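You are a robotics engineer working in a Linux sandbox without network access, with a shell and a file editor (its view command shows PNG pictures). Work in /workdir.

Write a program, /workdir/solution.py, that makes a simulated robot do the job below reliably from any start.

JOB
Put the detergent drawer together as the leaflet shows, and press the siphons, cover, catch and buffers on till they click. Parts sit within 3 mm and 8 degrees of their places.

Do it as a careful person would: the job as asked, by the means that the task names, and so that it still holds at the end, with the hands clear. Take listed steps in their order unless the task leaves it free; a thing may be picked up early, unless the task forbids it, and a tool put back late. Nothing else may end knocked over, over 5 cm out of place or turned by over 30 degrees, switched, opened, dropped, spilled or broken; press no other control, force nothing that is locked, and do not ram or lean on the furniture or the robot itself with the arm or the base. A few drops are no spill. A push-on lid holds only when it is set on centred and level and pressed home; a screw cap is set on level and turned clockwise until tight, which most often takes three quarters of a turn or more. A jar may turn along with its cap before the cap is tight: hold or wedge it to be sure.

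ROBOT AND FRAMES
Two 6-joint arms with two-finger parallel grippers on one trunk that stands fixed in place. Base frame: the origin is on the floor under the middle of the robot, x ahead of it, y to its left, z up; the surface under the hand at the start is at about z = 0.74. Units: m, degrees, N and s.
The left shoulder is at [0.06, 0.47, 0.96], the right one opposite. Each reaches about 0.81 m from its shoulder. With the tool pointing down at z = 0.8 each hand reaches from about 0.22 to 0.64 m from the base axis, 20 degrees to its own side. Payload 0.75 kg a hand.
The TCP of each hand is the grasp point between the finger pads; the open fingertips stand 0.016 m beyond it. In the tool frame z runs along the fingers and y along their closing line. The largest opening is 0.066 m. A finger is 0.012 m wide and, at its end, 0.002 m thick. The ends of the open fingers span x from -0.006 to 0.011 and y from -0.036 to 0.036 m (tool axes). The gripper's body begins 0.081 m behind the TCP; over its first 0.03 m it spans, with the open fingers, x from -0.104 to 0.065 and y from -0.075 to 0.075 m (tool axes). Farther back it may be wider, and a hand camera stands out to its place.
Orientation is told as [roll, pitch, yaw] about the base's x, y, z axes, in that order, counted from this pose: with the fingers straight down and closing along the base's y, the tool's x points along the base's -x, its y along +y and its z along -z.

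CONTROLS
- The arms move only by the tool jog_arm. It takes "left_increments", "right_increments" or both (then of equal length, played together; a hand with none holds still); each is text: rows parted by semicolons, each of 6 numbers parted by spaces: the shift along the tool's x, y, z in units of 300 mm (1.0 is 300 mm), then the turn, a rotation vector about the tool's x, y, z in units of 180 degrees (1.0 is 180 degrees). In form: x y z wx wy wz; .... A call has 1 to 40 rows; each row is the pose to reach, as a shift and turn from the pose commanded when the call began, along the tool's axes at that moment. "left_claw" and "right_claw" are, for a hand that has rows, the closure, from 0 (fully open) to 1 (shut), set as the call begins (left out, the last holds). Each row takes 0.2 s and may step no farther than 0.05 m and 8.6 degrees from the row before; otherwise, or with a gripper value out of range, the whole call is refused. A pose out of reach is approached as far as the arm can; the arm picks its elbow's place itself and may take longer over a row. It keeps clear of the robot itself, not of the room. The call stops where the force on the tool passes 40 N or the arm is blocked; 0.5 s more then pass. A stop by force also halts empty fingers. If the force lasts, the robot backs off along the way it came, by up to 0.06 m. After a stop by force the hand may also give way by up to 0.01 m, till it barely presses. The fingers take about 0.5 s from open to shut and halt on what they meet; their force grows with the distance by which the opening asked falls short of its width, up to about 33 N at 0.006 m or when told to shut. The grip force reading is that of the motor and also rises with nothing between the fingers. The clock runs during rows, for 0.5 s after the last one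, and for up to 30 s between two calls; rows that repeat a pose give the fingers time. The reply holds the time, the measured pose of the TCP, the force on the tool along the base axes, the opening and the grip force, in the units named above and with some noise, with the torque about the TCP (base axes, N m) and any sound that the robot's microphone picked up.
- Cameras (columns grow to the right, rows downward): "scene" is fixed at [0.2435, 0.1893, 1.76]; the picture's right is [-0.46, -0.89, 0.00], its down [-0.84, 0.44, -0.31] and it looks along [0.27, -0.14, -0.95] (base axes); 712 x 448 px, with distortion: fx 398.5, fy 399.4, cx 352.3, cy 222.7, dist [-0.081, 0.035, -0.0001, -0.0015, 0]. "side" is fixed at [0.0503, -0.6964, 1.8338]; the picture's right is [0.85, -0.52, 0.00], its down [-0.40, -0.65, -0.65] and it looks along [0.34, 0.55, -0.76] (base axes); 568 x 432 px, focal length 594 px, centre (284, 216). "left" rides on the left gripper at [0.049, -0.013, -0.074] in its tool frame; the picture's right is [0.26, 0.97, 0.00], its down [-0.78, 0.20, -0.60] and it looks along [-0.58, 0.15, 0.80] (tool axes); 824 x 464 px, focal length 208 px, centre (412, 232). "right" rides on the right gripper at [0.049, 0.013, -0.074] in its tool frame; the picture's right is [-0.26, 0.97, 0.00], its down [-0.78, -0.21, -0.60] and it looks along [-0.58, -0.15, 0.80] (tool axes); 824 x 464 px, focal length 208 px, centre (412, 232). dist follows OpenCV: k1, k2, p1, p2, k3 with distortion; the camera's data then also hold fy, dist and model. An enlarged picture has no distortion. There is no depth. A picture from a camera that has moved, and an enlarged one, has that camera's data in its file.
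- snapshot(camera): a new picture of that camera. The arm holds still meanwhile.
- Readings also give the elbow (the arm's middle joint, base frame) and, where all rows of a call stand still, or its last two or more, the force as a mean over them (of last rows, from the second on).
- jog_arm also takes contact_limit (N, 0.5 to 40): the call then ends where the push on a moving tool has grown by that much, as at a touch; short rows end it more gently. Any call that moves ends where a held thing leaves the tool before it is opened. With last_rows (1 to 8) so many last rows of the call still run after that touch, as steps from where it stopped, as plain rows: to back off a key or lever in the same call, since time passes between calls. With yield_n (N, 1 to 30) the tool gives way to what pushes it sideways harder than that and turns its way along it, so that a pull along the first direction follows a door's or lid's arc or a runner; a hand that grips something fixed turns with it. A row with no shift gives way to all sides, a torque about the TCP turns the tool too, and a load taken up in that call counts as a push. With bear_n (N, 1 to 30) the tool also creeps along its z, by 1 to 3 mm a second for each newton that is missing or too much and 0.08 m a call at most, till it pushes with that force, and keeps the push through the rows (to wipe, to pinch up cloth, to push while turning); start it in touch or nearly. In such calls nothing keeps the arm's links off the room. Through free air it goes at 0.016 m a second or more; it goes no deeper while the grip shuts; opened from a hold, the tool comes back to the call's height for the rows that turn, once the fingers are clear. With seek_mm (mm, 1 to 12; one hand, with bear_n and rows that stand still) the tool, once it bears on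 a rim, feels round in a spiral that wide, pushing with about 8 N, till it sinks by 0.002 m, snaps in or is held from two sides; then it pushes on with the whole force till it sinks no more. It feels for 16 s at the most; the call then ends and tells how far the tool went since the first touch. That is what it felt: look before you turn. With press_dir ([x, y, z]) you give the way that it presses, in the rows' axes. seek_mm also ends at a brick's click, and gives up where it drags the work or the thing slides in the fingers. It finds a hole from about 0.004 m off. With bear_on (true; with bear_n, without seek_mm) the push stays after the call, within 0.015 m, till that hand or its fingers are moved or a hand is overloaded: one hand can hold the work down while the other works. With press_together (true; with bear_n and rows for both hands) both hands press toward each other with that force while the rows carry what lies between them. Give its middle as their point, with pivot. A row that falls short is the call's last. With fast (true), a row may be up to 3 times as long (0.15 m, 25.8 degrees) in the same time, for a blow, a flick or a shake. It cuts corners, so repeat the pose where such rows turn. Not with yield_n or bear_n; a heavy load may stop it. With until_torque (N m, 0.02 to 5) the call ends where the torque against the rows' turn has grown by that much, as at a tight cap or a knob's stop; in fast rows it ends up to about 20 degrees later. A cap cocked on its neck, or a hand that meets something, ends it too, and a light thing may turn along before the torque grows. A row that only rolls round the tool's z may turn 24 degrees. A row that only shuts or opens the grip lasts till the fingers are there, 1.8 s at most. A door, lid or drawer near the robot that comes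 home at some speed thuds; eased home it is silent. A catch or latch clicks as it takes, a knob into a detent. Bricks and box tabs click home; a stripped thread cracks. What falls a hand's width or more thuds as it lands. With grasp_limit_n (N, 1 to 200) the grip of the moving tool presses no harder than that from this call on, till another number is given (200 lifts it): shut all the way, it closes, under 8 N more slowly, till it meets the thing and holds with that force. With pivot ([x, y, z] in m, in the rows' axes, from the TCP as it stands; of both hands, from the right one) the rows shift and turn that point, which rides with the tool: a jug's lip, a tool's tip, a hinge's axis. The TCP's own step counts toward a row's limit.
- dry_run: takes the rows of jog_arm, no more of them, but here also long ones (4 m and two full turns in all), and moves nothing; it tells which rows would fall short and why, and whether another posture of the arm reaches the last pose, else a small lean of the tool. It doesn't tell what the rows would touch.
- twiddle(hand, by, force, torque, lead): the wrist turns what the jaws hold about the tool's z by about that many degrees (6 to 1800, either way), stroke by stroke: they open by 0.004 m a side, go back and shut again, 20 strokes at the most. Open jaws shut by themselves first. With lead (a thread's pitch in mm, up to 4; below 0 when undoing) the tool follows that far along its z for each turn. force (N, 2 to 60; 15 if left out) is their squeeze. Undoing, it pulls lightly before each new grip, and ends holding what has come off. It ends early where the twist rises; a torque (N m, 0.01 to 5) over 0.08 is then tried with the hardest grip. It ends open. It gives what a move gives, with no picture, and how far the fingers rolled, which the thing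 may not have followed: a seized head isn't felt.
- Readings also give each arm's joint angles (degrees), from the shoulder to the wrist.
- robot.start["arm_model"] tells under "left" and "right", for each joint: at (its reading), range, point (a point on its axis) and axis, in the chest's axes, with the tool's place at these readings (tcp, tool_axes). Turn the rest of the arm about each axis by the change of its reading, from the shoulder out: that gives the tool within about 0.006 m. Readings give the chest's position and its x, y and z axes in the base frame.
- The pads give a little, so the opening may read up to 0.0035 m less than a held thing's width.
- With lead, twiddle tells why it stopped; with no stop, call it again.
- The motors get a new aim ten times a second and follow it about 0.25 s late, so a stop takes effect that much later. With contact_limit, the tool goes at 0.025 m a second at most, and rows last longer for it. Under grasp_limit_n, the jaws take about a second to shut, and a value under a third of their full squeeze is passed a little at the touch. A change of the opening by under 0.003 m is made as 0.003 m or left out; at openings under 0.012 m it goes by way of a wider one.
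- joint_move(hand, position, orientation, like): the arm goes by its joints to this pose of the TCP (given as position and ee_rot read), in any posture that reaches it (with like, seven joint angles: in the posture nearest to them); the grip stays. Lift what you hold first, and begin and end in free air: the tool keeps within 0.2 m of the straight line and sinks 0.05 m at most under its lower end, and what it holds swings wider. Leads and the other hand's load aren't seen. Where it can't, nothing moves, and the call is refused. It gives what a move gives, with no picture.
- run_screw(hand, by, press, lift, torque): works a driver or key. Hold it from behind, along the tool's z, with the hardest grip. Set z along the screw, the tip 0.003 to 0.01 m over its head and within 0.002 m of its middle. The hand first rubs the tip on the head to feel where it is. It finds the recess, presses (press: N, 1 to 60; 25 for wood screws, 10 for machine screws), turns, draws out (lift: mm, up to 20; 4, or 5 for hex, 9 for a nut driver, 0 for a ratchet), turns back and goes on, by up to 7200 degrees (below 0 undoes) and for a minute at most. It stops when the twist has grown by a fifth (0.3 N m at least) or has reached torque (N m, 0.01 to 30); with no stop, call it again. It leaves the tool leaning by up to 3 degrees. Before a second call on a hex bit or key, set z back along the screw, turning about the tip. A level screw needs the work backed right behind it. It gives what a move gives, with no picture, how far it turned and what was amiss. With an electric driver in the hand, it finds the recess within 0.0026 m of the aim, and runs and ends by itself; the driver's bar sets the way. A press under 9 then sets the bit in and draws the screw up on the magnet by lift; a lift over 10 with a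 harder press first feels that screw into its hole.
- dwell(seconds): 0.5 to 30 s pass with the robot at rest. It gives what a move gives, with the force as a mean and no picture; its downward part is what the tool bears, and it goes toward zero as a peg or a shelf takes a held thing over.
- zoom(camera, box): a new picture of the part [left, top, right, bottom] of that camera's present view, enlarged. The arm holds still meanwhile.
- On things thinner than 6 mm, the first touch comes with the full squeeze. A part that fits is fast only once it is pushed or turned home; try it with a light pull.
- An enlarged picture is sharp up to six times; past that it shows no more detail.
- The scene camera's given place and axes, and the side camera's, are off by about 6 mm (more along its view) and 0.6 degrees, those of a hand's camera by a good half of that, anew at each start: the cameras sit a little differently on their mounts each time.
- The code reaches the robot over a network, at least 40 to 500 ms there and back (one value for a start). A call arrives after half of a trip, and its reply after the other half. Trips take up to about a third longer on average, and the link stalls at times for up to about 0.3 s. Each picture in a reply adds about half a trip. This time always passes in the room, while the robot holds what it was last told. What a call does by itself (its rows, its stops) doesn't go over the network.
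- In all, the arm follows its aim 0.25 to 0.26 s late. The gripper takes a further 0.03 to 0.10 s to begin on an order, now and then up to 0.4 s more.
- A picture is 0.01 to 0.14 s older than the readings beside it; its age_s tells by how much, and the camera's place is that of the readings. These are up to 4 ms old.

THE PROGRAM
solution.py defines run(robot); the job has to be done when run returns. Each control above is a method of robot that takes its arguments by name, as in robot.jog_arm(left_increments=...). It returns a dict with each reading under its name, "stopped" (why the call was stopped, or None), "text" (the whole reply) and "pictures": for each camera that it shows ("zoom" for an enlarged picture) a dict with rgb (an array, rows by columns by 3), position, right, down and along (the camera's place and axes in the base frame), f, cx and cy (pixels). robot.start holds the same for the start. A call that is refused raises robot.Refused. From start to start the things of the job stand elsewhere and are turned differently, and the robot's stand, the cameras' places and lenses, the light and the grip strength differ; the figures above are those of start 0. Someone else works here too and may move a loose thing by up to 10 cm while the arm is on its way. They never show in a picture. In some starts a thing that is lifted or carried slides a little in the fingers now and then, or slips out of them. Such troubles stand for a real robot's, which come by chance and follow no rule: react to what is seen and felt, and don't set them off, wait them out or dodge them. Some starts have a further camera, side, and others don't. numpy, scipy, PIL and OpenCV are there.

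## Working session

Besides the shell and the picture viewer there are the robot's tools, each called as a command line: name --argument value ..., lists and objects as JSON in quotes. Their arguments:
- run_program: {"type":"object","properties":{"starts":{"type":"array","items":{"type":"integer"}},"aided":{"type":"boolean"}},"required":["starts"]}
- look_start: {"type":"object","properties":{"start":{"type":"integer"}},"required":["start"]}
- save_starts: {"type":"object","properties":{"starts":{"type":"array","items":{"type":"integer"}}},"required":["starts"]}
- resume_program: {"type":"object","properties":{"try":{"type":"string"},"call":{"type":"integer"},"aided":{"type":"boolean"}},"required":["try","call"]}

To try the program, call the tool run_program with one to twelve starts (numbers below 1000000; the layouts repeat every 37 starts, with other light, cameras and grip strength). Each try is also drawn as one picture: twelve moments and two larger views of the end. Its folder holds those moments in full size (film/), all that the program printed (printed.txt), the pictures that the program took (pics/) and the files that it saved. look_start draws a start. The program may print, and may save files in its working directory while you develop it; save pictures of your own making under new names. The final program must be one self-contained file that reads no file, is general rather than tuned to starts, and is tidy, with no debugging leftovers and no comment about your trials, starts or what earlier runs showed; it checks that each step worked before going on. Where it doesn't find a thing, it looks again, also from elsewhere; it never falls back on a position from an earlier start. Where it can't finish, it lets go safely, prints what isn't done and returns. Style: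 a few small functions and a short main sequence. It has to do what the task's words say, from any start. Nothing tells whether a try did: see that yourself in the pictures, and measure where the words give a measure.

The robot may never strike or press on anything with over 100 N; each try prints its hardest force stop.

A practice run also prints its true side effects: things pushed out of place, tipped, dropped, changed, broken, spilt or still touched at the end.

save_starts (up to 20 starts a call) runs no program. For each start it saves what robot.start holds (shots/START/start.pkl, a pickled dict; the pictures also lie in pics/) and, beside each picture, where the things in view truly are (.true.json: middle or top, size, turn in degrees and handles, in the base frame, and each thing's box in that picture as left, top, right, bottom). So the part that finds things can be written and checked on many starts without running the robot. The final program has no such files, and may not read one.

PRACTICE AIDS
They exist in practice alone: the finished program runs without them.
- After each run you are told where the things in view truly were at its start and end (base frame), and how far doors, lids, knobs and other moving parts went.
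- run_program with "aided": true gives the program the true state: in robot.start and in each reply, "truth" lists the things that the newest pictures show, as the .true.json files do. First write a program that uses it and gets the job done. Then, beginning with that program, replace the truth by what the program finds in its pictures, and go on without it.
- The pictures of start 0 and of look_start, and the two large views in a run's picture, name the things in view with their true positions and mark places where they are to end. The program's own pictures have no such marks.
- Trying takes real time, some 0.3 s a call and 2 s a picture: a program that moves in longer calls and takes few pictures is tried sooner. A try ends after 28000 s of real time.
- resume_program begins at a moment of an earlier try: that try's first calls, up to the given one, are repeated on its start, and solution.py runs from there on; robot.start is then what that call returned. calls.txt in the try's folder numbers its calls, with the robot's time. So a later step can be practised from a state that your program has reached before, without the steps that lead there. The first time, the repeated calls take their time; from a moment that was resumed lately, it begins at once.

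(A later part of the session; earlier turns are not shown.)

```bash
cd /workdir && cat src/60_plan.py src/70_calibrate.py src/75_looking.py
```

```text
# ---------------------------------------------------------------- room for the hands

def skin(solids, spacing):
    """Points all over the solids' faces."""
    points = []
    for solid in solids:
        for a, b, c in solid.corners[ConvexHull(solid.corners).simplices]:
            count = int(max(np.linalg.norm([b - a, c - a, c - b], axis=1)) / spacing) + 1
            i, j = np.triu_indices(count + 1)
            points.append(a + np.outer(i, b - a) / count + np.outer(count - j, c - a) / count)
    points = np.concatenate(points)
    return points[np.unique(np.rint(points / spacing * 1.5), axis=0, return_index=True)[1]]


FINGER = np.r_[skin(fingers(0)[1:], 2.5 * MM), skin(knuckles(0)[1:], 6 * MM)]
BODY = skin(PALM, 10 * MM)


def hand_points(opening):
    finger = FINGER + opening / 2 * Y
    return np.r_[finger, finger * [1, -1, 1], BODY]


def clearance(points, things):
    """A lower bound of the distance between the points and the (solids, pose) pairs."""
    return min(solid.distance(local).min() for solids, T in things for local in [apply(inv(T), points)] for solid in solids)


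class Relief:
    """The height of what stands on the table, each thing grown sideways by the margin."""
    STEP, FIRST, SIZE = MM, np.array([0.1, -0.75]), np.array([950, 1500])

    def __init__(self, things, margin):
        heights = np.full(self.SIZE, TABLE, np.float32)
        for solids, T in things:
            for solid in solids:
                cells = (apply(T, solid.corners)[:, :2] - self.FIRST) / self.STEP
                low, high = np.clip([cells.min(0), cells.max(0) + 2], 0, self.SIZE).astype(int)
                x, y = (self.FIRST[k] + self.STEP * np.arange(low[k], high[k]) for k in (0, 1))
                normals = solid.planes[:, :3] @ T[:3, :3].T
                room = normals @ T[:3, 3] - solid.planes[:, 3] + 0.5 * self.STEP * np.hypot(*normals.T[:2])
                levels = (room - x[:, None, None] * normals[:, 0] - y[:, None] * normals[:, 1]) / (normals[:, 2] + 1e-9)
                upward = normals[:, 2] + 1e-9 > 0
                top, bottom = levels[..., upward].min(-1), levels[..., ~upward].max(-1)
                window = heights[low[0]:high[0], low[1]:high[1]]
                np.maximum(window, np.where(top > bottom, top, 0), out=window, casting='unsafe')
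        size = 2 * round(margin / self.STEP) + 1
        self.heights = cv2.dilate(heights, cv2.getStructuringElement(cv2.MORPH_ELLIPSE, (size, size)))

    def gaps(self, points):
        cells = np.clip(np.rint((points[..., :2] - self.FIRST) / self.STEP).astype(int), 0, self.SIZE - 1)
        return points[..., 2] - self.heights[cells[..., 0], cells[..., 1]]

    def headroom(self, T, points):
        """How far the points, at the pose T, are above everything."""
        return self.gaps(apply(T, points)).min()


def travel(arm, world, goal):
    """Swing the arm to the joint angles of the goal, arching over whatever is in the way."""
    relief, other_hand = Relief(world.others(), 12 * MM), sum(arm.other.hand(), arm.other.load())
    points = hand_points(arm.opening)
    if arm.held:
        points = np.r_[points, apply(arm.grip, skin(arm.held.solids, 8 * MM))]

    def room(T):
        return min(relief.headroom(T, points), clearance(apply(T, points[::5]), other_hand))

    ends = [room(arm.model.tool(q)) for q in (arm.q, goal)]
    fine = np.linspace(0, 1 - 1e-9, 60)
    wanted = np.minimum(0.025, np.minimum(ends[0] + 0.1 * fine, ends[1] + 0.1 * (1 - fine)) - 0.004)
    arches = np.outer([0, 4, 8, 14, 22, 32, 45], [0, -1, 1, 0, 0, 0])
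    for detour in np.radians(np.r_[arches, RANDOM.normal(arches[3], np.linspace(5, 25, 150)[:, None])]):
        def way(t):
            return arm.q + (goal - arm.q) * t + detour * np.sin(np.pi * t) ** 0.7

        tools = [arm.model.tool(way(t)) for t in fine]
        if all(room(T) > least for T, least in zip(tools, wanted)) and reaches(way(fine[3:-3, None]), 1):
            steps = np.array([gap(b, a) for a, b in zip(tools, tools[1:])])
            rows = np.maximum(np.linalg.norm(steps[:, :3], axis=1) / 0.036, np.linalg.norm(steps[:, 3:], axis=1) / (6.5 * DEG))
            done = np.r_[0, np.cumsum(rows + 1e-9)]
            pace = np.r_[0.2, 0.5, 0.8, np.ones(int(done[-1])), 0.8, 0.5, 0.25, 0.1]
            return arm.follow(np.array([way(t) for t in np.interp(np.cumsum(pace) / pace.sum() * done[-1], done, fine)]))
    raise Trouble(f'the {arm.side} arm finds no free way')


# ---------------------------------------------------------------- choosing grasps

PINCH = np.array([2.5, 0, 8]) * MM
CLEAR = TABLE + 0.08
Plan = collections.namedtuple('Plan', 'cost arm grasp width start end twist', defaults=[np.eye(4)])


def grasps(part):
    """Poses of the tool on the part, each with the width between the fingers and a cost."""
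    for rank, (x, y, z, yaw, width) in enumerate(part.grips):
        for flip, lean in itertools.product((-90, 90), range(-48, 49, 4)):
            turn = about_z((yaw + flip) * DEG) @ about_y(lean * DEG) @ DOWN
            yield pose(np.array([x, y, z]) * MM - turn @ PINCH, turn), width * MM, abs(lean) / 10 + 0.5 * rank


def alike(part, T):
    """The poses in which the part looks as it does at T."""
    count = part.turns or 24
    return [T @ pose(rotation=about_z(2 * np.pi * k / count)) for k in range(count)]


def opening_for(width, spare):
    return np.clip(width + spare, 0.0135, WIDEST)


def raised(T, points):
    """T lifted till its points are clear of everything on the table."""
    return shifted(T, max(CLEAR - apply(T, points)[:, 2].min(), 0.03) * Z)


def awkwardness(q):
    _, shoulder, elbow, roll, pitch, twist = np.degrees(q)
    return (max(42 - elbow, elbow - 135, 0) + max(shoulder - 62, 0) + max(25 - pitch, 0)) / 6 + abs(roll) / 60 + (twist / 110) ** 2


def strain(arm, relief, tool, points, rise):
    """How awkward it is to bring the tool straight down from rise above its pose; inf if it cannot be done."""
    q = arm.model.joints(tool, 1)
    if not reaches(np.array([q, arm.model.joints(shifted(tool, rise * Z), 1)]), 0.7 * bool(arm.held)):
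        return np.inf
    return awkwardness(q) if relief.headroom(tool, points) > 0.001 else np.inf


def easiest(arm, relief, poses, grasp, opening, lift=0):
    """The least strain for the tool at its grasp on any of the poses raised by lift, and that pose."""
    points = hand_points(opening)
    return min(((strain(arm, relief, shifted(T @ grasp, lift * Z), points, CLEAR - T[2, 3] - lift), T) for T in poses),
               key=lambda pair: pair[0])


def relief_with(world, part, T):
    return Relief(world.supposing(part, T) + [(part.solids, T)], 2 * MM)


def plan_move(arms, world, part, start, end, early=0):
    """The easiest way for one of the arms to take the part at start and let it go early above end, or None."""
    here, there = relief_with(world, part, start), relief_with(world, part, shifted(end, early * Z))
    plans = []
    for arm, (grasp, width, cost) in itertools.product(arms, grasps(part)):
        taking, first = easiest(arm, here, alike(part, start)[:1 if part.turns else None], grasp, opening_for(width, 0.012))
        if taking < np.inf:
            leaving, last = easiest(arm, there, alike(part, end), grasp, opening_for(width, 0.007), early)
            if leaving < np.inf:
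                plans.append(Plan(cost + taking + leaving, arm, grasp, width, first, last))
    return min(plans, key=lambda plan: plan.cost, default=None)


def plan_end(arm, world, part, end, early=0):
    """The pose like end at which the arm leaves the part best, as it holds it now, or None."""
    relief = Relief(world.others(part), 0)
    cost, T = easiest(arm, relief, alike(part, end), inv(arm.grip), opening_for(arm.width, 0.007), early)
    return T if cost < np.inf else None

# ---------------------------------------------------------------- calibrating an arm

def find_mount(arm):
    """Measure where the camera sits on the hand, from the outline of the fingers."""
    for opening in (0.04, 0.016):
        arm.open_to(opening)
        shape = fingers(arm.opening)
        view = arm.view(apply(arm.tool, np.concatenate([s.corners for s in shape])))
        fit = Fit([view], shape, arm.tool, spread_of([4 if opening > 0.03 else 1] * 3, [0.2] * 3), veil=arm.hand()[1])
        if fit.score > 0.5:
            arm.mount = inv(fit.pose) @ view.pose


def facing(arm, place, target, lean=0, roll=0, twist=0):
    """Joint angles with the tool at the place and its camera toward the target."""
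    heading = np.arctan2(*(target - place)[1::-1]) + arm.outward * twist * DEG
    turn = about_z(heading) @ about_y(-lean * DEG) @ rot(arm.outward * roll * DEG * X) @ DOWN
    return np.clip(arm.model.joints(pose(place, turn)), LIMITS[0] + 5 * DEG, LIMITS[1] - 5 * DEG)


def find_drawer(cell):
    """Find the drawer with the scene camera, or else with the camera of a free hand from high above."""
    if cell.scene.find_drawer():
        return
    for arm in (arm for arm in cell.arms if not arm.held):
        arm.open_to(WIDEST)
        travel(arm, cell.world, facing(arm, np.array([0.34, 0.12 * arm.outward, TABLE + 0.26]), np.array([0.6, 0, TABLE])))
        seen = Scene(cell.robot, cell.world, arm.side, arm.tool @ arm.mount).find_drawer(height=6, tilt=3)
        travel(arm, cell.world, arm.rest)
        if seen:
            return
    raise Trouble('the drawer is not to be seen')


def lookouts(arm, target):
    """Joint angles from which the camera faces the target, in varied postures."""
    bearing = np.arctan2(*(target - arm.shoulder)[1::-1])
    for swing, reach, height, *turns in ((0, 0.44, 0.2, 8, 0, 0), (-18, 0.52, 0.15, 25, 15, 20), (-3, 0.58, 0.14, 12, -20, -25),
                                         (15, 0.56, 0.15, 30, 0, 10), (28, 0.5, 0.17, 10, 20, -15), (8, 0.5, 0.13, -5, -10, 30)):
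        place = arm.shoulder + about_z(bearing + arm.outward * swing * DEG) @ X * reach
        yield facing(arm, np.r_[place[:2], TABLE + height], target, *turns)


def locate(view, solids, T, shift, turn, others, veil):
    """Correct the view's pose by solids that lie at T; give the weights of that measure, or None if it fails."""
    carry = np.eye(6)
    carry[:3, 3:] = np.cross(T[:3, 3] - view.pose[:3, 3], np.eye(3))
    fit = Fit([view], solids, T, carry @ spread_of([shift] * 3, [turn] * 3), others, veil, spacing=3)
    if fit.score > 0.45:
        view.pose = T @ inv(fit.pose) @ view.pose
        doubt = np.linalg.inv(carry.T @ fit.information @ carry + np.eye(6)) + spread_of([0.5] * 3, [0.12] * 3) ** 2
        return np.linalg.cholesky(np.linalg.inv(doubt)).T
    return None


def sighting(arm, world, q, view, shift, turn):
    """The pose of the camera by the drawer and its mat in the view, and the weights of that measure."""
    tool = arm.model.tool(q)
    view.pose, T = tool @ arm.mount, world.drawer.pose
    mat = [Solid(apply(inv(T) @ world.mat.pose, s.corners) / MM, DARK) for s in world.mat.solids if world.mat.pose is not None]
    weights = locate(view, world.drawer.solids + mat, T, shift, turn, [], [(fingers(arm.opening) + knuckles(arm.opening), tool)])
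    return None if weights is None else (q, view.pose, weights)


def learn(arm, sightings):
    """Fit the arm's errors to the sightings; give the number of sightings that agree."""
    def misses(errors):
        model = Kinematics(arm.shoulder, errors)
        return np.concatenate([errors] + [weights @ gap(seen, model.tool(q) @ arm.mount) for q, seen, weights in sightings])

    sightings = [s for s in sightings if s is not None]
    result = least_squares(misses, arm.model.errors, loss='soft_l1', f_scale=2, xtol=1e-3)
    arm.model = Kinematics(arm.shoulder, result.x)
    return (np.linalg.norm(result.fun[24:].reshape(-1, 6), axis=1) < 7).sum()


def calibrate(cell, arm):
    """Look at the drawer from several postures, and learn from that where the tool truly is."""
    world = cell.world
    find_mount(arm)
    arm.open_to(WIDEST)
    shots, sightings = [], []
    for goal in lookouts(arm, world.drawer.pose[:3, 3]):
        travel(arm, world, goal)
        shots.append((arm.q, arm.view()))
        sightings.append(sighting(arm, world, *shots[-1], *((8, 2) if any(sightings) else (12, 3.5))))
        learn(arm, sightings)
    agreeing = learn(arm, [sighting(arm, world, *shot, 3, 0.7) for shot in shots])
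    travel(arm, world, arm.rest)
    before = world.drawer.pose
    find_drawer(cell)
    moved = np.linalg.norm(apply(world.drawer.pose, world.drawer.corners) - apply(before, world.drawer.corners), axis=1).max()
    log('  moved', moved * 1e3)
    if moved < 4 * MM:
        world.drawer.pose = before
    if agreeing < 4 or moved >= 4 * MM:
        raise Trouble(f'the {arm.side} arm could not be calibrated')

# ---------------------------------------------------------------- measuring with the hands' cameras

CARRIED, HOVERING, GUIDED = ((3, 3), (6, 8)), ((1, 1.5), (5, 7)), ((1, 2),)
NUDGED = spread_of((2, 2, 0.7), (0.15, 0.15, 0.7))


def look_at(arm, world, thing, spread, view=None):
    """Measure the pose of a thing near the hand."""
    view = view or arm.view(around(thing, thing.pose, 0.02))
    exact, rough = arm.hand()
    for narrowing in (1, 0.5):
        fit = Fit([view], thing.solids, thing.pose, spread * narrowing, world.others(thing) + exact + arm.load(), rough, spacing=4)
        world.put(thing, fit.pose)
    if fit.score < 0.4 or fit.count < 12:
        raise Trouble(f'the {thing.name} is not where it was')


def stand_by(watcher, world, work):
    """Bring the idle arm to its post, from where it sees the drawer; to its rest if the work is too near that post."""
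    target = world.drawer.pose[:3, 3]
    post = target + [-0.17, 0.33 * watcher.outward, 0.21]
    clear = np.linalg.norm((post - work)[:2]) > 0.26
    goal = facing(watcher, post, target, lean=5) if clear else watcher.rest
    if abs(watcher.q - goal).max() > 5 * DEG:
        travel(watcher, world, goal)
        watcher.open_to(WIDEST)
    watcher.watching = clear


def watch(watcher, world):
    """Views of the drawer by the arm at its post (one or none), with the camera's pose taken from the drawer itself."""
    drawer, worker = world.drawer, watcher.other
    if not watcher.watching:
        return []
    corners = around(drawer, drawer.pose, 0.01)
    view = watcher.view(np.r_[corners, corners + 0.055 * Z], 6)
    veil = sum(watcher.hand() + worker.hand(), worker.load())
    located = [locate(view, drawer.solids, drawer.pose, *freedom, world.others(drawer), veil) for freedom in ((5, 1), (2, 0.4))]
    return [view] if located[-1] is not None else []


def fit_part(arm, world, part, T, spreads):
    """The best fit of the part near T, as both hands see it. A wider spread has to be clearly better to be believed."""
    views = [arm.view(around(part, T, 0.012), 6)] + watch(arm.other, world)
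    exact, rough = arm.hand()
    fits = [Fit(views, part.solids, T, spread, world.others(part) + exact, sum(arm.other.hand(), rough), spacing=4)
            for spread in spreads]
    return max(fits, key=lambda fit: fit.score - 0.06 * fits.index(fit))


def holds(arm):
    return arm.held is not None and arm.opening > 0.4 * arm.width


def clamped(arm):
    """The grip as the pads allow it: shifted from the grasp only along them, and turned only about the closing line."""
    change = arm.grip @ arm.grasp
    turn = about_y(rotvec(change[:3, :3])[1])
    return pose(apply(change, PINCH) * [1, 0, 1] - turn @ PINCH, turn) @ inv(arm.grasp)


def look_at_grip(arm, world, slides):
    """Measure how the held part sits between the fingers. slides are the (mm, degrees) that it may have moved there."""
    part, tool = arm.held, arm.tool
    if not holds(arm):
        raise Trouble(f'the {part.name} has slipped out')
    T = tool @ clamped(arm)
    about_pinch = np.kron(np.eye(2), tool[:3, :3])
    about_pinch[:3, 3:] = np.cross(tool[:3, :3].T, T[:3, 3] - apply(tool, PINCH)).T
    fit = fit_part(arm, world, part, T, [about_pinch @ spread_of((shift, 0.5, shift), (0.4, turn, 1)) for shift, turn in slides])
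    if fit.score < 0.18:
        raise Trouble(f'the {part.name} is not in the fingers as it should be')
    arm.grip = inv(tool) @ fit.pose


def look_at_work(arm, world, slides):
    """Measure both the drawer and the part that the hand holds over it or in it."""
    look_at(arm, world, world.drawer, NUDGED, arm.view())
    look_at_grip(arm, world, slides)


def misplacement(part, T, seat):
    """How far the part at T is from the seat at worst: sideways, and in height."""
    marks = part.corners if part.turns else np.array([0 * Z, part.top])
    miss = min((abs(apply(inv(S) @ T, marks) - marks).max(0) for S in alike(part, seat)), key=np.linalg.norm)
    return np.hypot(*miss[:2]), miss[2]


def inspect(arm, world, part, seat):
    """Measure where a part has come to rest that was just left at this seat. If it clicks, the click will tell in doubt."""
    look_at(arm, world, world.drawer, NUDGED, arm.view())
    T = world.drawer.pose @ seat
    fit = fit_part(arm, world, part, T, [spread_of((0.5, 0.5, 1), (0.5, 0.5, 0.5)), spread_of((2, 2, 7), (2, 2, 2))])
    log('  inspect', part.name, 's%.2f n%d' % (fit.score, fit.count), np.array(misplacement(part, fit.pose, T)) * 1e3)
    seen = fit.score > (0.25 if part.vivid else 0.47)
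    part.pose = fit.pose if seen and max(misplacement(part, fit.pose, T)) > 2.5 * MM else T
    if not seen and not part.clicks:
        part.lose()
        raise Trouble(f'the {part.name} is not seen where it was left')
```

```bash
cd /workdir && cat src/77_finding.py src/85_handover.py src/90_main.py
```

```text
# ---------------------------------------------------------------- finding a part that may lie anywhere and anyhow

TABLETOP = [box((190, 980), (-620, 620), (700, TABLE / MM), GREY)], np.eye(4)


def misfit(seen, colour, darkest):
    """How unlike the colour, in any shade down to the darkest, the seen tones are: from 0 to 1."""
    gloss = (0, 25, 50) if np.ptp(colour) > 100 else (0,)
    samples = tones([np.multiply(colour, shade) + g for shade in np.geomspace(darkest, 1.15, 10) for g in gloss])
    return np.minimum(cKDTree(samples).query(seen)[0] / 0.16, 1) ** 2


def surface(part, count):
    """Points spread evenly over the part's outside, with their normals and the numbers of their solids."""
    hulls = [ConvexHull(solid.corners) for solid in part.solids]
    faces = np.concatenate([hull.points[hull.simplices] for hull in hulls])
    areas = np.linalg.norm(np.cross(faces[:, 1] - faces[:, 0], faces[:, 2] - faces[:, 0]), axis=1)
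    chosen = np.searchsorted(np.cumsum(areas) / areas.sum(), (np.arange(count) + 0.5) / count)
    points = np.einsum('nk,nkd->nd', RANDOM.dirichlet(np.ones(3), count), faces[chosen])
    normals = np.concatenate([hull.equations[:, :3] for hull in hulls])[chosen]
    owners = np.repeat(np.arange(len(hulls)), [len(hull.simplices) for hull in hulls])[chosen]
    outside = np.min([solid.distance(points + 0.00002 * normals) for solid in part.solids], axis=0) > 0
    return points[outside], normals[outside], owners[outside]


class Evidence:
    """Where in a view the colours of a part fit better (up to 1) or worse than those of the things known to be there."""
    STEP = 2

    def __init__(self, view, cell, part):
        self.view, self.eye, world = view, view.pose[:3, 3], cell.world
        self.veil = [(world.leaflet.solids, world.leaflet.pose)] + [pair for arm in cell.arms for pair in sum(arm.hand(), [])]
        pixels = np.stack(np.meshgrid(*(np.arange(0, size, self.STEP) for size in view.size)), -1)
        shape, rays, rgb = pixels.shape[:2], view.rays(pixels).reshape(-1, 3), np.maximum(view.colours(pixels), 1)
        depth, plain, _ = cast(world.others(part) + [TABLETOP], self.eye, rays)
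        clear = (cast(self.veil, self.eye, rays)[0] > depth + 0.001).reshape(shape)
        self.depth, plain = maximum_filter(depth.reshape(shape), 3), plain.reshape(rgb.shape)
        ratios = (rgb / plain)[clear & (plain.min(-1) > 130)]
        light = np.median(ratios / ratios.mean(1, keepdims=True), axis=0) * np.quantile(ratios.mean(1), 0.7)
        seen, odd = tones(rgb / light), np.ones(shape)
        for colour in np.unique(plain.reshape(-1, 3), axis=0):
            near = maximum_filter((plain == colour).all(-1), 5)
            odd[near] = np.minimum(odd[near], misfit(seen[near], colour, min(80 / colour.max(), 0.55)))
        known = minimum_filter(clear, 7)
        self.maps = np.array([[gaussian_filter(known * (odd - misfit(seen, solid.colour, darkest) - 0.05), 1)
                               for darkest in (0.35, 0.7 if solid.colour.min() > 200 else 0.35)] for solid in part.solids])

    def patches(self):
        """Rays through the patches that speak most for the part."""
        labels, count = label(self.maps[0, 0] > 0.2)
        sums = sum_labels(self.maps[0, 0], labels, range(1, count + 1))
        return [self.view.rays(np.argwhere(labels == k + 1)[:, ::-1] * self.STEP) for k in np.argsort(-sums)[:3] if sums[k] > 1.5]

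    def weigh(self, points, normals, owners):
        """The evidence for each set of surface points."""
        ways = self.eye - points
        distance = np.linalg.norm(ways, axis=-1)
        pixels = self.view.project(points)
        j, i = np.clip(np.rint(pixels / self.STEP).astype(int), 0, np.array(self.depth.shape[::-1]) - 1).transpose(2, 0, 1)
        shown = self.view.inside(pixels) & (distance < self.depth[i, j] + 0.003)
        facing_share = np.maximum((ways * normals).sum(-1) / distance, 0)
        return 4 * (shown * facing_share * self.maps[owners, 1 * (normals[..., 2] > 0.7), i, j]).mean(-1)


def likely_poses(part, evidence, relief, places):
    """Poses of the part near the places, flat on each of its sides and leaning, with how well they fit the evidence."""
    centre, (points, normals, owners) = (part.corners.min(0) + part.corners.max(0)) / 2, surface(part, 250)

    def merit(centres, turns):
        matrices = turns.as_matrix().transpose(0, 2, 1)
        placed = centres[:, None] + (points - centre) @ matrices
        gaps = relief.gaps(placed)
        return (np.mean([e.weigh(placed, normals @ matrices, owners) for e in evidence], axis=0)
                - (gaps < -0.002).mean(1) - 10 * np.maximum(gaps.min(1) - 0.002, 0))

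    def climb(centres, turns, leaning):
        merits = merit(centres, turns)
        for count, step in zip(np.geomspace(len(merits), 20, 40 + 70 * leaning).astype(int), np.geomspace(0.35, 0.02, 40 + 70 * leaning)):
            keep = np.argsort(-merits)[:count]
            centres, turns, merits = centres[keep], turns[keep], merits[keep]
            steps = RANDOM.normal(size=(count, 6)) * step * RANDOM.uniform(0.2, 1.5, (count, 1)) * [1, 1, 0.3, leaning, leaning, 1]
            trial = centres + steps[:, :3] * np.clip(part.radius, 0.02, 0.06), Rotation.from_rotvec(steps[:, 3:]) * turns
            tried = merit(*trial)
            better = tried > merits
            centres[better], turns[better], merits[better] = trial[0][better], trial[1][better], tried[better]
        return [pose(centres[k], turns[k].as_matrix()) for k in np.argsort(-merits)]

    found = []
    for side in (0 * X, np.pi * X, np.pi / 2 * X, -np.pi / 2 * X, np.pi / 2 * Y, -np.pi / 2 * Y, None):
        leaning, count = side is None, 1200 if side is None else 400
        turns = Rotation.random(count, RANDOM) if leaning else (
            Rotation.from_rotvec(np.outer(RANDOM.uniform(0, 2 * np.pi, count), Z)) * Rotation.from_rotvec(side))
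        centres = RANDOM.choice(places, count) - turns.apply(RANDOM.choice(points, count) - centre)
        if not leaning:
            centres[:, 2] -= relief.gaps(centres) + ((part.corners - centre) @ rot(side)[2]).min()
        bests = climb(centres, turns, leaning)[:8 if leaning else 1]
        for best, flip in itertools.product(bests, (0 * X, X, Y, Z)):
            T = best @ pose(rotation=rot(np.pi * flip)) @ pose(-centre)
            if all(max(misplacement(part, T, other)) > 0.006 for _, other in found):
                found.append((merit(best[None, :3, 3], Rotation.from_matrix([T[:3, :3]]))[0], T))
    return sorted(found, key=lambda pair: -pair[0])[:16]


def look_from_sides(cell, part, target, reach, headings=(0, 50, 95)):
    """Evidence of the part within reach of the target, from the camera of the nearer hand at several places."""
    arm, evidence = min(cell.arms, key=lambda arm: np.linalg.norm(arm.shoulder - target)), []
    arm.open_to(WIDEST)
    for heading in np.radians(headings):
        way = (target - 0.06 * about_z(-arm.outward * heading) @ X - arm.shoulder) * [1, 1, 0]
        way = unit(way) * np.clip(np.linalg.norm(way), 0.22, 0.54)
        travel(arm, cell.world, facing(arm, np.r_[(arm.shoulder + way)[:2], TABLE + 0.15], target))
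        corners = target + reach * np.array(list(itertools.product(SIDES, SIDES, (-0.3, 0.5))))
        evidence.append(Evidence(arm.view(corners, 5), cell, part))
    travel(arm, cell.world, arm.rest)
    return evidence


def judge(world, part, evidence, T):
    """Fit the part's edges near T; give that pose, and the numbers of edge points found and sought, view by view."""
    others, veil = world.others(part), [pair for e in evidence for pair in e.veil]
    T = Fit([e.view for e in evidence], part.solids, T, spread_of([1.5] * 3, [3] * 3), others, veil, spacing=4).pose
    fits = [Fit([e.view], part.solids, T, spread_of([1] * 3, [1.5] * 3), others, e.veil, spacing=4) for e in evidence]
    return T, sum(fit.count for fit in fits), sum(fit.count / (fit.score + 1e-9) for fit in fits)


def best_pose(world, part, evidence, places):
    """The pose near the places that accounts best for the colours and the edges seen, or None if none does."""
    seat = world.drawer.pose @ part.seat
    trials = [pair for pair in likely_poses(part, evidence, Relief(world.others(part), 0), places) if pair[0] > 0.03]
    if np.linalg.norm(places - seat[:3, 3], axis=1).min() < 0.02 and (trials or not part.vivid):
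        trials.append((trials[0][0] if trials else 0, seat))
    share = 0.2 if part.vivid else 0.4
    judged = [(merit + (found - 0.4 * sought) / 100, T) for merit, guess in trials
              for T, found, sought in [judge(world, part, evidence, guess)] if found > max(share * sought, 20)]
    log('  poses', len(trials), [(round(float(m), 2), T[2, 2].round(1).item()) for m, T in sorted(judged, key=lambda p: -p[0])[:5]])
    return max(judged, key=lambda pair: pair[0], default=(0, None))[1]


def suspects(cell, part):
    """Sets of points where the part may be: under patches of its colour that the scene camera or a hand sees, or at its seat."""
    def under(overview):
        for patch in overview.patches():
            rays = RANDOM.choice(patch, 1500)
            yield overview.eye + rays * (TABLE + RANDOM.uniform(0, 0.07, (len(rays), 1)) - overview.eye[2]) / rays[:, 2:]

    yield from under(Evidence(cell.scene.view([(x, y, TABLE) for x in (0.22, 0.82) for y in STRIPS[0]]), cell, part))
    yield apply(cell.world.drawer.pose @ part.seat, surface(part, 1500)[0])
    for y in (0, -0.3, 0.3):
        for overview in look_from_sides(cell, part, np.array([0.48, y, TABLE]), 0.25, (0, 95)):
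            yield from under(overview)


def find(cell, part):
    """Find the part, however it lies, by looking closely at each place where it may be."""
    reach = 0.035 + 1.5 * part.radius
    rest(cell)
    for places in suspects(cell, part):
        target = np.r_[places.mean(0)[:2], TABLE + 0.02]
        evidence = look_from_sides(cell, part, target, reach)
        evidence.append(Evidence(cell.scene.view(target + reach * np.array(list(itertools.product(SIDES, SIDES, [0])))), cell, part))
        dump(cell, part, evidence, places)
        part.pose = best_pose(cell.world, part, evidence, places)
        if part.pose is not None:
            return
    raise Trouble(f'the {part.name} is not to be seen')

# ---------------------------------------------------------------- turning a part over, from hand to hand

@functools.lru_cache
def pinches(part):
    """Poses of the tool across the part's body from all sides, each with the width between the fingers and a cost."""
    body = part.solids[0]
    low, high = body.corners.min(0), body.corners.max(0)
    found = []
    for axis in np.nonzero(high - low < [0.061, 0.061, 0.061 * (not part.squat)])[0]:
        width, sizes = (high - low)[axis], np.where(np.arange(3) == axis, 0, high - low)
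        stations = [c + np.linspace(-1, 1, min(int(s / 0.012) | 1, 7)) * (s / 2 - 0.004) * (s > 0.024) for c, s in zip(body.centre, sizes)]
        if not part.turns:
            stations[2] = np.linspace(0.005, high[2] - 0.005, 5)
        overhang, closed = min(0.006, np.sort(sizes)[1] / 2 + 0.0015), hand_points(width + 0.002)[::3]
        for point, angle, flip in itertools.product(itertools.product(*stations), np.radians(range(0, 360, 15)), SIDES):
            across = flip * np.eye(3)[axis]
            along = rot(angle * across) @ np.roll(across, 1)
            turn = np.c_[np.cross(across, along), across, along]
            grasp = pose(point + overhang * along - turn @ TIP.mean(0), turn)
            shallow = body.distance(np.array([point]) - 0.016 * along)[0] > 0
            if shallow and clearance(apply(grasp, closed), [(part.solids, np.eye(4))]) > 0:
                found.append((grasp, width, 3 + np.linalg.norm(point - body.centre) / 0.03))
    return found


def takeovers(grasp, width, choices):
    """Those of the choices that keep clear of a hand at this grasp, while the one comes and the other goes."""
    holder = [(fingers(opening) + knuckles(opening) + PALM, grasp @ pose(-back * Z))
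              for opening, back in ((width, 0), (opening_for(width, 0.007), 0), (opening_for(width, 0.007), 0.02))]
    for choice in choices:
        points = np.concatenate([hand_points(opening)[k::4] - back * Z for k, (opening, back) in enumerate(
            ((choice[1], 0), (opening_for(choice[1], 0.01), 0), (opening_for(choice[1], 0.01), 0.02)))])
        room = clearance(apply(choice[0], points), holder)
        if room > 0.0015:
            yield (*choice[:2], choice[2] + 0.01 / room)


def meeting(arm, grasp, other_grasp):
    """A pose of a part in the air that both arms reach easily at their grasps, or None."""
    best, least = None, np.inf
    hands = (arm, grasp), (arm.other, other_grasp)
    for turn in Rotation.random(3000, RANDOM).as_matrix():
        T = pose(RANDOM.uniform((0.36, -0.15, 0.88), (0.56, 0.15, 0.96)), turn) @ pose(-(grasp + other_grasp)[:3, 3] / 2)
        ways = [(T @ g)[:3, 2] * [1, -a.outward, -1] for a, g in hands]
        if np.min(ways) > -0.25 and min(apply(T @ g, BODY)[:, 2].min() for _, g in hands) > CLEAR + 0.02:
            joints = np.array([a.model.joints(T @ g @ pose(-back * Z), 1) for back in (0, 0.08) for a, g in hands])
            cost = sum(map(awkwardness, joints)) + 20 * T[2, 3] if reaches(joints, -1) and abs(joints[:, 0]).max() < 80 * DEG else np.inf
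            if cost < least:
                best, least = T, cost
    return best


def seating_grasps(arm, world, part):
    """The grasps with which the arm can put the part into its seat."""
    seat = world.drawer.pose @ part.seat
    relief = relief_with(world, part, shifted(seat, part.early * Z))
    costed = [(grasp, width, cost + easiest(arm, relief, alike(part, seat), grasp, opening_for(width, 0.007), part.early)[0])
              for grasp, width, cost in grasps(part)]
    turned = [(T @ grasp, width, cost) for grasp, width, cost in costed if cost < np.inf for T in alike(part, np.eye(4))[::1 if part.turns else 6]]
    return sorted(turned, key=lambda choice: choice[2])


def plan_handover(arm, part, grasp, width, seating, passes=2):
    """The pose of the part and the other hand's grasp and width for a handover that leads to the seat, or None.

    seating holds each arm's seating grasps; within so many passes the part has to come to one of them.
    """
    direct = sorted(takeovers(grasp, width, seating[arm.other]), key=lambda choice: choice[2])[:8]
    back = (choice for choice in takeovers(grasp, width, RANDOM.permutation(np.array(pinches(part), object))[:200])
            if plan_handover(arm.other, part, *choice[:2], seating, 1))
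    for other_grasp, other_width, _ in itertools.chain(direct, back if passes > 1 else ()):
        T = meeting(arm, grasp, other_grasp)
        if T is not None:
            return T, other_grasp, other_width
    return None


def hand_over(arm, world, T, grasp, width):
    """Hold the part out at T; the other hand takes it with this grasp, and the first one lets go."""
    taker, part = arm.other, arm.held
    travel(taker, world, taker.rest)
    travel(arm, world, arm.model.joints(T @ inv(arm.grip)))
    look_at_grip(arm, world, CARRIED)
    taker.open_to(WIDEST)
    travel(taker, world, taker.model.joints(arm.tool @ arm.grip @ grasp @ pose(-0.08 * Z)))
    offer = Thing(part.name, part.solids + [Solid(apply(inv(arm.grip), s.corners) / MM, BLACK, False) for s in fingers(arm.opening)])
    offer.pose = arm.tool @ arm.grip
    for back, shift in ((0.04, 5), (0.015, 2)):
        exact, rough = taker.hand()
        fit = Fit([taker.view(around(part, offer.pose, 0.025))], offer.solids, offer.pose, spread_of([shift] * 3, [0.7] * 3),
                  world.others() + exact, rough + arm.hand()[1], spacing=4)
        if fit.score < 0.3:
            raise Trouble(f'the {taker.side} hand does not see the {part.name}')
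        offer.pose = fit.pose
        if back < 0.02:
            taker.open_to(opening_for(width, 0.01))
        taker.settle(offer.pose @ grasp @ pose(-back * Z), 2 * MM)
    taker.settle(offer.pose @ grasp, 1.2 * MM)
    taker.open_to(0)
    log('  opening', taker.opening * 1e3, 'of', width * 1e3)
    if not 0.4 * width < taker.opening < width + 2 * MM:
        raise Trouble(f'the fingers did not close on the {part.name}')
    taker.held, taker.grasp, taker.grip, taker.width = part, grasp, inv(grasp), width
    arm.held, part.carrier = None, taker
    arm.open_to(opening_for(arm.width, 0.007))
    arm.move(arm.tool @ pose(-0.08 * Z), step=0.008, free=False, exact=False)
    travel(arm, world, arm.rest)


def pinch_plans(arm, part, relief, askew):
    """The ways in which the arm can pinch the part as it lies, with the tool rolled so many degrees askew to it."""
    twist = pose(TIP.mean(0), about_z(askew * DEG)) @ pose(-TIP.mean(0))
    for (grasp, width, cost), T in itertools.product(pinches(part), alike(part, part.pose)[:1 if part.turns else None]):
        lean = np.arccos(-(T @ grasp)[2, 2]) / DEG
        if lean < (35 if part.squat else 50):
            taking, _ = easiest(arm, relief, [T], grasp @ twist, opening_for(width, 0.012), 0.006)
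            tipping = part.squat * np.arccos((about_y(-48 * DEG) @ DOWN @ grasp[2, :3])[2]) / DEG
            if taking < np.inf:
                yield Plan(cost + lean / 10 + tipping / 7 + taking, arm, grasp, width, T, None, twist)


def plan_pinch(cell, part):
    """The easiest way to take the part by its body, however it lies, so that it can be brought upright; or None.

    In a tight spot the fingers may come askew; they turn the part as they shut.
    """
    relief, seating = Relief(cell.world.others(part), 0), {arm: seating_grasps(arm, cell.world, part) for arm in cell.arms}
    for askew in (0, 10, -10, 20, -20, 30, -30):
        plans = sorted((plan for arm in cell.arms for plan in pinch_plans(arm, part, relief, askew)), key=lambda plan: plan.cost)
        for passes, plan in itertools.product((1, 2), plans[:12]):
            if part.squat or plan_handover(plan.arm, part, plan.grasp, plan.width, seating, passes):
                return plan
    return None

# ---------------------------------------------------------------- the job

DRAWN = 0.14    # the drawer is drawn this far toward the robot, so that the hands reach into all of it


class Cell:
    """The robot and what it knows. home is the pose at which the drawer stood at first."""

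    def __init__(self, robot):
        self.robot, self.world, self.home = robot, World(), None
        self.scene = Scene(robot, self.world, 'scene', View(robot.start['pictures']['scene']).pose)
        self.arms = left, right = [Arm(robot, side) for side in ('left', 'right')]
        left.other, right.other = right, left


def withdraw(cell):
    """Take both hands away from the work; only a part that is still held well comes along."""
    for arm in cell.arms:
        arm.relax()
        if arm.held is cell.world.drawer:
            let_go(arm, cell.world)
        elif arm.held and not holds(arm):
            arm.held.lose()
            arm.held = None
        if not arm.held:
            arm.open_to(opening_for(arm.opening, 0.007))
        if arm.tool[2, 3] < CLEAR + 0.05:
            lift(arm, step=0.008, free=False)
    rest(cell)
    for arm in cell.arms:
        arm.anchor(arm.aim)


def recover(cell):
    """Withdraw, and find everything anew."""
    withdraw(cell)
    find_drawer(cell)
    if not any(arm.held for arm in cell.arms):
        cell.scene.survey()


def attempt(cell, step, *arguments, tries=10):
    """Do a step; after any trouble look again and go on with it. Tell whether it was done."""
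    for count in range(tries):
        try:
            if count:
                recover(cell)
            step(cell, *arguments)
            return True
        except (Trouble, cell.robot.Refused) as trouble:
            print(f'Trouble: {trouble}.')
            log('TROUBLE', trouble, traceback.format_exc().split('\n')[-4:-3])
    return False


def look_round(cell):
    for arm in cell.arms:
        arm.anchor(arm.rest)
    cell.scene.level()
    cell.scene.survey()
    cell.home = cell.world.drawer.pose


def put_on(cell, part):
    """Slide the drawer to where the part's seat is in reach (home for the front), and put the part on.

    When that keeps failing, the part is laid down and sought afresh.
    """
    part.tries += 1
    if part.tries % 4 == 0 and not part.done:
        put_away(cell)
        part.lose()
    slide_drawer(cell, shifted(cell.home, -DRAWN * cell.home[:3, 1] * (part is not cell.world.parts[-1])))
    assemble(cell, part)


def finish(cell):
    """Leave the hands empty and clear of the work, and the drawer at home."""
    withdraw(cell)
    put_away(cell)
    if cell.home is not None:
        slide_drawer(cell, cell.home)
    rest(cell)


def run(robot):
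    cell = Cell(robot)
    steps = [(look_round,)] + [(calibrate, arm) for arm in cell.arms] + [(put_on, part) for part in cell.world.parts]
    for step in steps:
        if not attempt(cell, *step):
            break
    attempt(cell, finish, tries=3)
    left_over = [part.name for part in cell.world.parts if not part.done]
    print(f'Not done: {", ".join(left_over)}.' if left_over else 'The drawer is put together.')
```

```bash
cd /workdir && cat src/80_skills.py; cat dev/m4.py; cat dev/sum.sh
```

```text
# ---------------------------------------------------------------- taking and leaving things

TIP = np.array([[x, 0, 16] for x in (-2, 8)]) * MM


def lift(arm, **how):
    """Raise the hand, with what it holds, clear of everything."""
    points = np.r_[TIP, apply(arm.grip, arm.held.corners)] if arm.held else TIP
    arm.move(raised(arm.tool, points), exact=False, **how)


def rest(cell):
    """Take the arms out of the way. A loaded hand stays low over the table."""
    for arm in cell.arms:
        goal = arm.model.joints(pose((0.36, 0.44 * arm.outward, CLEAR + 0.07), DOWN)) if arm.held else arm.rest
        if abs(arm.q - goal).max() > 5 * DEG:
            travel(arm, cell.world, goal)


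def take_hold(cell, thing, plan):
    """Close the fingers on the thing, and check its width between them."""
    arm, world, thing.pose = plan.arm, cell.world, plan.start
    stand_by(arm.other, world, thing.pose[:3, 3])
    arm.open_to(opening_for(plan.width, 0.012))
    travel(arm, world, arm.model.joints(raised(thing.pose @ plan.grasp @ plan.twist, TIP)))
    look_at(arm, world, thing.carrier or thing, spread_of((4, 4, 1.5), (0.5, 0.5, 3)))
    goal = thing.pose @ plan.grasp @ plan.twist
    behind = goal @ pose(-0.022 * Z)
    arm.settle(behind if reaches(arm.model.joints(behind), 0.5) else shifted(goal, 0.022 * Z), 2.5 * MM)
    arm.settle(goal, 1.3 * MM)
    if arm.tool[2, 3] > goal[2, 3] + 2.5 * MM:      # the fingertips stand on something
        arm.move(shifted(arm.tool, 0.001 * Z), free=False)
    arm.open_to(0)
    log('  opening', arm.opening * 1e3, 'of', plan.width * 1e3)
    if not 0.4 * plan.width < arm.opening < plan.width + 2 * MM:
        raise Trouble(f'the fingers did not close on the {thing.name}')
    miss = apply(inv(arm.tool), goal[:3, 3]) * [1, 0, 1]
    arm.held, arm.grasp, arm.grip, arm.width = thing, plan.grasp, pose(miss) @ inv(plan.grasp), plan.width


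def pick(cell, part, plan):
    arm = plan.arm
    take_hold(cell, part, plan)
    part.pose, part.carrier, part.fallen = None, arm, False
    arm.move(shifted(arm.tool, 0.018 * Z), step=0.004, free=False)
    lift(arm)


def let_go(arm, world, carrier=None):
    """Open the fingers and lift them straight off."""
    arm.relax()
    world.put(arm.held, arm.tool @ arm.grip)
    arm.held.carrier, arm.held = carrier, None
    arm.open_to(opening_for(arm.width, 0.007))
    lift(arm, step=0.008)


def set_down(arm, world, T):
    """Stand the held part on the table."""
    part = arm.held
    stand_by(arm.other, world, T[:3, 3])
    travel(arm, world, arm.model.joints(raised(T @ inv(arm.grip), apply(arm.grip, part.corners))))
    look_at_grip(arm, world, CARRIED)
    arm.settle(shifted(T, 0.008 * Z) @ inv(arm.grip), 2 * MM)
    arm.move(shifted(T, -0.004 * Z) @ inv(arm.grip), step=0.004, free=False)
    let_go(arm, world)
    part.pose = T


def free_places(world, part, side, reserved=()):
    """Poses for the part on bare table on this side, those in easiest reach first."""
    relief = Relief(world.others(part) + list(reserved), part.radius + 0.028)
    places = grid((0.33, 0.56), (-0.44, 0.45), 0.02).reshape(-1, 3)
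    places = [p for p in places if relief.headroom(np.eye(4), [p]) > -0.001]
    places.sort(key=lambda p: abs(p[0] - 0.42) + 0.5 * abs(p[1] - 0.3 * side))
    yaws = yaw_of(world.drawer.pose @ part.seat) + np.radians([0, 90, 45, -45][:4 if part.turns else 1])
    return [pose(p, about_z(yaw)) for p in places[:12:3] for yaw in yaws]


def put_away(cell):
    """Lay whatever the hands hold on a free spot of the table. A squat part is tipped there, so that it may come to stand."""
    for arm in filter(lambda arm: arm.held, cell.arms):
        part, relief, spots = arm.held, Relief(cell.world.others(), 5 * MM), free_places(cell.world, arm.held, arm.outward)
        points = np.r_[TIP, apply(arm.grip, part.corners)]
        tools = (pose(T[:3, 3], about_y(-lean * DEG) @ DOWN) for lean in range(48 * part.squat, -1, -6) for T in spots)
        tools = (shifted(T, (TABLE + 0.004 - apply(T, points)[:, 2].min()) * Z) for T in tools)
        tool = next((T for T in tools if strain(arm, relief, T, hand_points(arm.opening), 0.08) < np.inf), None)
        if tool is None:
            raise Trouble(f'there is no room to lay the {part.name} down')
        travel(arm, cell.world, arm.model.joints(raised(tool, points)))
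        arm.move(shifted(tool, -0.002 * Z), step=0.006, free=False)
        arm.open_to(opening_for(arm.width, 0.003))
        let_go(arm, cell.world)
        part.lose()


def clear_way(cell, goal):
    """Set aside the parts that stand where the drawer is to slide."""
    world, drawer = cell.world, cell.world.drawer
    lane = [([box((-150, 150), (-90, 90), (0, 50), WHITE)], shifted(goal, (drawer.pose - goal)[:3, 3] * k)) for k in (0, 0.5, 1)]
    relief = Relief(lane, 8 * MM)
    for part in world.parts:
        if part.pose is not None and part.carrier is None and relief.headroom(part.pose, part.corners) < -0.01:
            places = free_places(world, part, np.sign(part.pose[1, 3] - goal[1, 3]), lane)
            plan = next(filter(None, (plan_move(cell.arms, world, part, part.pose, T) for T in places)), None)
            if plan is None:
                raise Trouble(f'there is no room to set the {part.name} aside')
            pick(cell, part, plan)
            set_down(plan.arm, world, plan.end)


def arrived(drawer, goal):
    miss = gap(drawer.pose, goal)
    return np.linalg.norm(miss[:2]) < 0.02 and abs(miss[5]) < 12 * DEG


def slide_drawer(cell, goal):
    """Unless the drawer is at the goal, take it by its near wall and slide it there."""
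    world, drawer = cell.world, cell.world.drawer
    if arrived(drawer, goal):
        return
    put_away(cell)
    clear_way(cell, goal)
    plan = plan_move(cell.arms, world, drawer, drawer.pose, goal)
    if plan is None:
        raise Trouble('the drawer cannot be reached')
    take_hold(cell, drawer, plan)
    arm, end = plan.arm, shifted(goal @ plan.grasp, 0.003 * Z)
    arm.move(pose([*arm.tool[:2, 3], end[2, 3]], arm.tool[:3, :3]), free=False)
    arm.move(end, step=0.008, free=False)
    arm.move(shifted(arm.tool, -0.005 * Z), free=False)
    let_go(arm, world)
    rest(cell)
    find_drawer(cell)
    if not arrived(drawer, goal):
        raise Trouble('the drawer did not come along')


# ---------------------------------------------------------------- seating the parts

SHIFTS = np.array([(0, 0), (0, 0), (0, 0), (1.3, 0), (-1.3, 0), (0, 1.3), (0, -1.3), (2.5, 0), (-2.5, 0)]) * MM


def heights(arm, world, seat):
    """How high the corners of the held part's underside are above its seat in the drawer."""
    corners = arm.held.corners
    return apply(inv(world.drawer.pose @ seat) @ arm.tool @ arm.grip, corners[corners[:, 2] == 0])[:, 2]


def enter(arm, world, seat):
    """Bring the held part over its seat in the drawer, and tap it down till it is in its guides."""
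    drawer, part = world.drawer, arm.held

    def tool_at(height, shift=(0, 0, 0)):
        return shifted(drawer.pose @ shifted(seat, height * Z) @ inv(arm.grip), shift)

    stand_by(arm.other, world, drawer.pose[:3, 3])
    travel(arm, world, arm.model.joints(raised(tool_at(0), apply(arm.grip, part.corners))))
    look_at(arm, world, drawer, spread_of((4, 4, 2), (0.7, 0.7, 1.5)), arm.view())
    look_at_grip(arm, world, CARRIED)
    for ahead, across in SHIFTS:
        arm.move(tool_at(part.entry + 0.011), free=False)
        look_at_work(arm, world, HOVERING)
        forward = unit((arm.tool @ arm.mount)[:3, 2] * [1, 1, 0])
        shift = ahead * forward + across * np.cross(Z, forward)
        arm.settle(tool_at(part.entry + 0.005, shift), 1.5 * MM, arm.grip[:3, 3], tries=2)
        arm.move(tool_at(part.entry - 0.007, shift), step=0.007, free=False)
        log('  tap', part.name, gap(inv(drawer.pose @ seat) @ arm.tool @ arm.grip, pose(part.entry * Z)) * [1e3, 1e3, 1e3, 57, 57, 57])
        if heights(arm, world, seat).mean() < part.entry - 0.003:
            look_at_work(arm, world, HOVERING)
            h = heights(arm, world, seat) - part.entry; log('  ends', h.min() * 1e3, h.max() * 1e3)
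            aside = np.linalg.norm(gap(arm.tool @ arm.grip, drawer.pose @ seat)[:2])
            if heights(arm, world, seat).max() < part.entry - 0.0025 and aside < 0.008:
                return
    raise Trouble(f'the {part.name} does not go into its guides')


def lower(arm, world, seat, height):
    """Lower the part in its guides, in steps and kept level, to this height over its seat or till it sticks."""
    start = heights(arm, world, seat).mean()
    for level in np.linspace(start, height, int(abs(start - height) / 0.013) + 2)[1:]:
        place = apply(inv(world.drawer.pose @ seat) @ arm.tool, arm.grip[:3, 3])
        arm.move(world.drawer.pose @ seat @ pose([*place[:2], level]) @ inv(arm.grip), step=0.006, free=False)
        if arm.held.radius > 0.06:
            look_at_work(arm, world, GUIDED)
        h = heights(arm, world, seat); log('  lowered', level * 1e3, h.min() * 1e3, h.max() * 1e3, place * 1e3)
        if heights(arm, world, seat).max() > max(level, 0) + 0.007:
            return


def push_home(arm, world, point):
    """Push ever harder with this point of the tool, till a click is heard."""
    T0 = arm.tool
    for force in range(6, 43, 4):
        if not arm.clicks:
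            arm.push(point, -force * world.drawer.pose[:3, 2])
            log('  push', force, arm.clicks, arm.reply[arm.side + '_force'], gap(arm.tool, T0) * [1e3, 1e3, 1e3, 57, 57, 57])
    arm.relax()


def press(cell, part):
    """Press on the part's top with the shut fingertips, till it clicks."""
    world = cell.world
    above = world.drawer.pose @ shifted(part.seat, part.early * Z)
    plan = plan_move(cell.arms, world, part, above, above)
    if plan is None:
        raise Trouble(f'the {part.name} cannot be reached')
    arm, plan.arm.clicks = plan.arm, 0
    stand_by(arm.other, world, part.pose[:3, 3])
    travel(arm, world, arm.model.joints(raised(plan.start @ plan.grasp, TIP)))
    arm.open_to(0)
    look_at(arm, world, world.drawer, spread_of((3, 3, 2), (0.6, 0.6, 1)), arm.view())
    tip = TIP[apply(arm.tool, TIP)[:, 2].argmin()] if arm.tool[2, 2] > -0.98 else TIP.mean(0)
    touch = shifted(arm.tool, apply(part.pose, part.top) - apply(arm.tool, tip))
    arm.settle(shifted(touch, 0.012 * Z), 1.5 * MM, tip)
    try:
        arm.move(shifted(touch, -0.002 * Z), step=0.005, free=False)
        push_home(arm, world, tip)
    finally:
        part.done = arm.clicks > 0
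    log('  pressed', gap(arm.tool, touch)[:3] * 1e3)
    lift(arm)
    if not part.done:
        part.lose()
        raise Trouble(f'the {part.name} does not click')
    part.pose = world.drawer.pose @ part.seat


def install(arm, world, seat):
    """Put the held part into the drawer at this seat. One that sticks well inside its guides slides home when let go."""
    part, drawer, arm.clicks = arm.held, world.drawer, 0
    try:
        enter(arm, world, seat)
        lower(arm, world, seat, part.early or -0.002)
        if part.clicks and not part.early:
            push_home(arm, world, arm.grip[:3, 3])
        elif not part.early:
            arm.push(arm.grip[:3, 3], -4 * drawer.pose[:3, 2])
        if not arm.clicks:
            look_at_work(arm, world, GUIDED)
            h = heights(arm, world, seat); log('  final', part.name, h.min() * 1e3, h.max() * 1e3); log('  rel', gap(inv(drawer.pose @ seat) @ arm.tool @ arm.grip, np.eye(4)) * [1e3, 1e3, 1e3, 57, 57, 57])
            if heights(arm, world, seat).max() > max(part.entry - 0.012, 0.004):
                raise Trouble(f'the {part.name} does not go down')
    except Trouble:
        if not arm.clicks:
            raise
    part.done = part.clicks and arm.clicks > 0
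    try:
        let_go(arm, world, drawer)
    finally:
        part.pose = drawer.pose @ seat
    if not part.done:
        inspect(arm, world, part, seat)


def destinations(cell, part, side):
    """Where the part may go next, and whether that is in the drawer: its seat, or places on the way there."""
    world = cell.world
    seat = world.drawer.pose @ part.seat
    yield seat, True
    slots = [(world.drawer.pose @ twin.seat, True) for twin in world.parts
             if twin is not part and twin.grips == part.grips and twin.base and twin.carrier is not world.drawer]
    for T, inside in slots if part.base else [(T, False) for T in free_places(world, part, side)]:
        if plan_move(cell.arms, world, part, T, seat, part.early):
            yield T, inside


def fetch(cell, part):
    """Pick the part up with the grasp that gets it farthest."""
    for T, inside in destinations(cell, part, np.sign(part.pose[1, 3])):
        plan = plan_move(cell.arms, cell.world, part, part.pose, T, part.early * inside)
        if plan:
            log('PLAN', part.name.replace(' ', '_'), plan.arm.side, 'cost %.1f' % plan.cost, 'lean %.0f' % np.degrees(np.arcsin(plan.grasp[2, 0])), plan.grasp[:3, 3] * 1e3, plan.width, inside)
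            return pick(cell, part, plan)
    plan = plan_pinch(cell, part)
    if plan is None:
        raise Trouble(f'the {part.name} cannot be reached')
    log('PLAN', part.name.replace(' ', '_'), plan.arm.side, 'cost %.1f' % plan.cost, 'pinch P', plan.grasp[:3, 2], plan.grasp[:3, 3] * 1e3, plan.width)
    return pick(cell, part, plan)


def deliver(cell, arm):
    """Put the held part where its present grip gets it farthest: into the drawer, on the table or into the other hand."""
    world, part = cell.world, arm.held
    for T, inside in destinations(cell, part, arm.outward):
        end = plan_end(arm, world, part, T, part.early * inside)
        if end is not None:
            return install(arm, world, inv(world.drawer.pose) @ end) if inside else set_down(arm, world, end)
    if part.squat:
        return put_away(cell)
    look_at_grip(arm, world, CARRIED)
    plan = plan_handover(arm, part, inv(arm.grip), arm.width, {a: seating_grasps(a, world, part) for a in cell.arms})
    if plan is None:
        raise Trouble(f'there is no place for the {part.name}')
    log('HAND', arm.side, plan[1][:3, 2], plan[1][:3, 3] * 1e3, plan[2], plan[0][:3, 3])
    return hand_over(arm, world, *plan)


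def assemble(cell, part):
    """Get the part into its place, by way of another place if need be, and press it home if it is one that clicks."""
    world = cell.world
    for _ in range(12):
        if part.done:
            return
        if part.carrier in cell.arms:
            deliver(cell, part.carrier)
        elif part.pose is None:
            find(cell, part)
        else:
            sideways, height = misplacement(part, part.pose, world.drawer.pose @ part.seat)
            if sideways > 3.5 * MM or height > (part.entry - 3 * MM if part.clicks else 3 * MM):
                fetch(cell, part)
                continue
            part.carrier = world.drawer
            if part.clicks:
                press(cell, part)
            else:
                part.done = True
    raise Trouble(f'the {part.name} cannot be brought to its place')
_put_on = put_on
def put_on(cell, part):
    _put_on(cell, part); checkpoint(part.name, cell, home=cell.home)
_cal = calibrate
def calibrate(cell, arm):
    _cal(cell, arm); checkpoint('cal', cell, home=cell.home)
_run = run
def run(real):
    try: _run(Proxy(real))
    except Exception as t:
        print('FAILED', repr(t)); log(traceback.format_exc())
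    print('real %.0f' % (time.time() - _T0))
#!/bin/bash
# sum.sh RUNS...: one line per part
for r in "$@"; do echo -n "== $r"; /workdir/dev/ev.sh $r "PLAN|tap|final|TROUBLE|STOPPED|TEXT|Error|push| inspect [a-z ]* s0" 130 | awk '/PLAN/{printf " | %s %s%s:", substr($3,1,1) substr($3,index($3,"_")+1,3),substr($4,1,1),$8; next} /tap/{printf "t"; next} / inspect /{for(i=3;i<=NF;i++)if($i~/^s0/)printf " I%s%s,%s",substr($i,3),$(NF-1),$NF; next} /final/{printf " %s/%s",$(NF-1),$NF; next} /push/{if($4==1)printf " @%s",$3; next} /heard: snap/{next} {sub(/\[. File.*/,""); printf " <<%s>>",$0}'; echo; done
```

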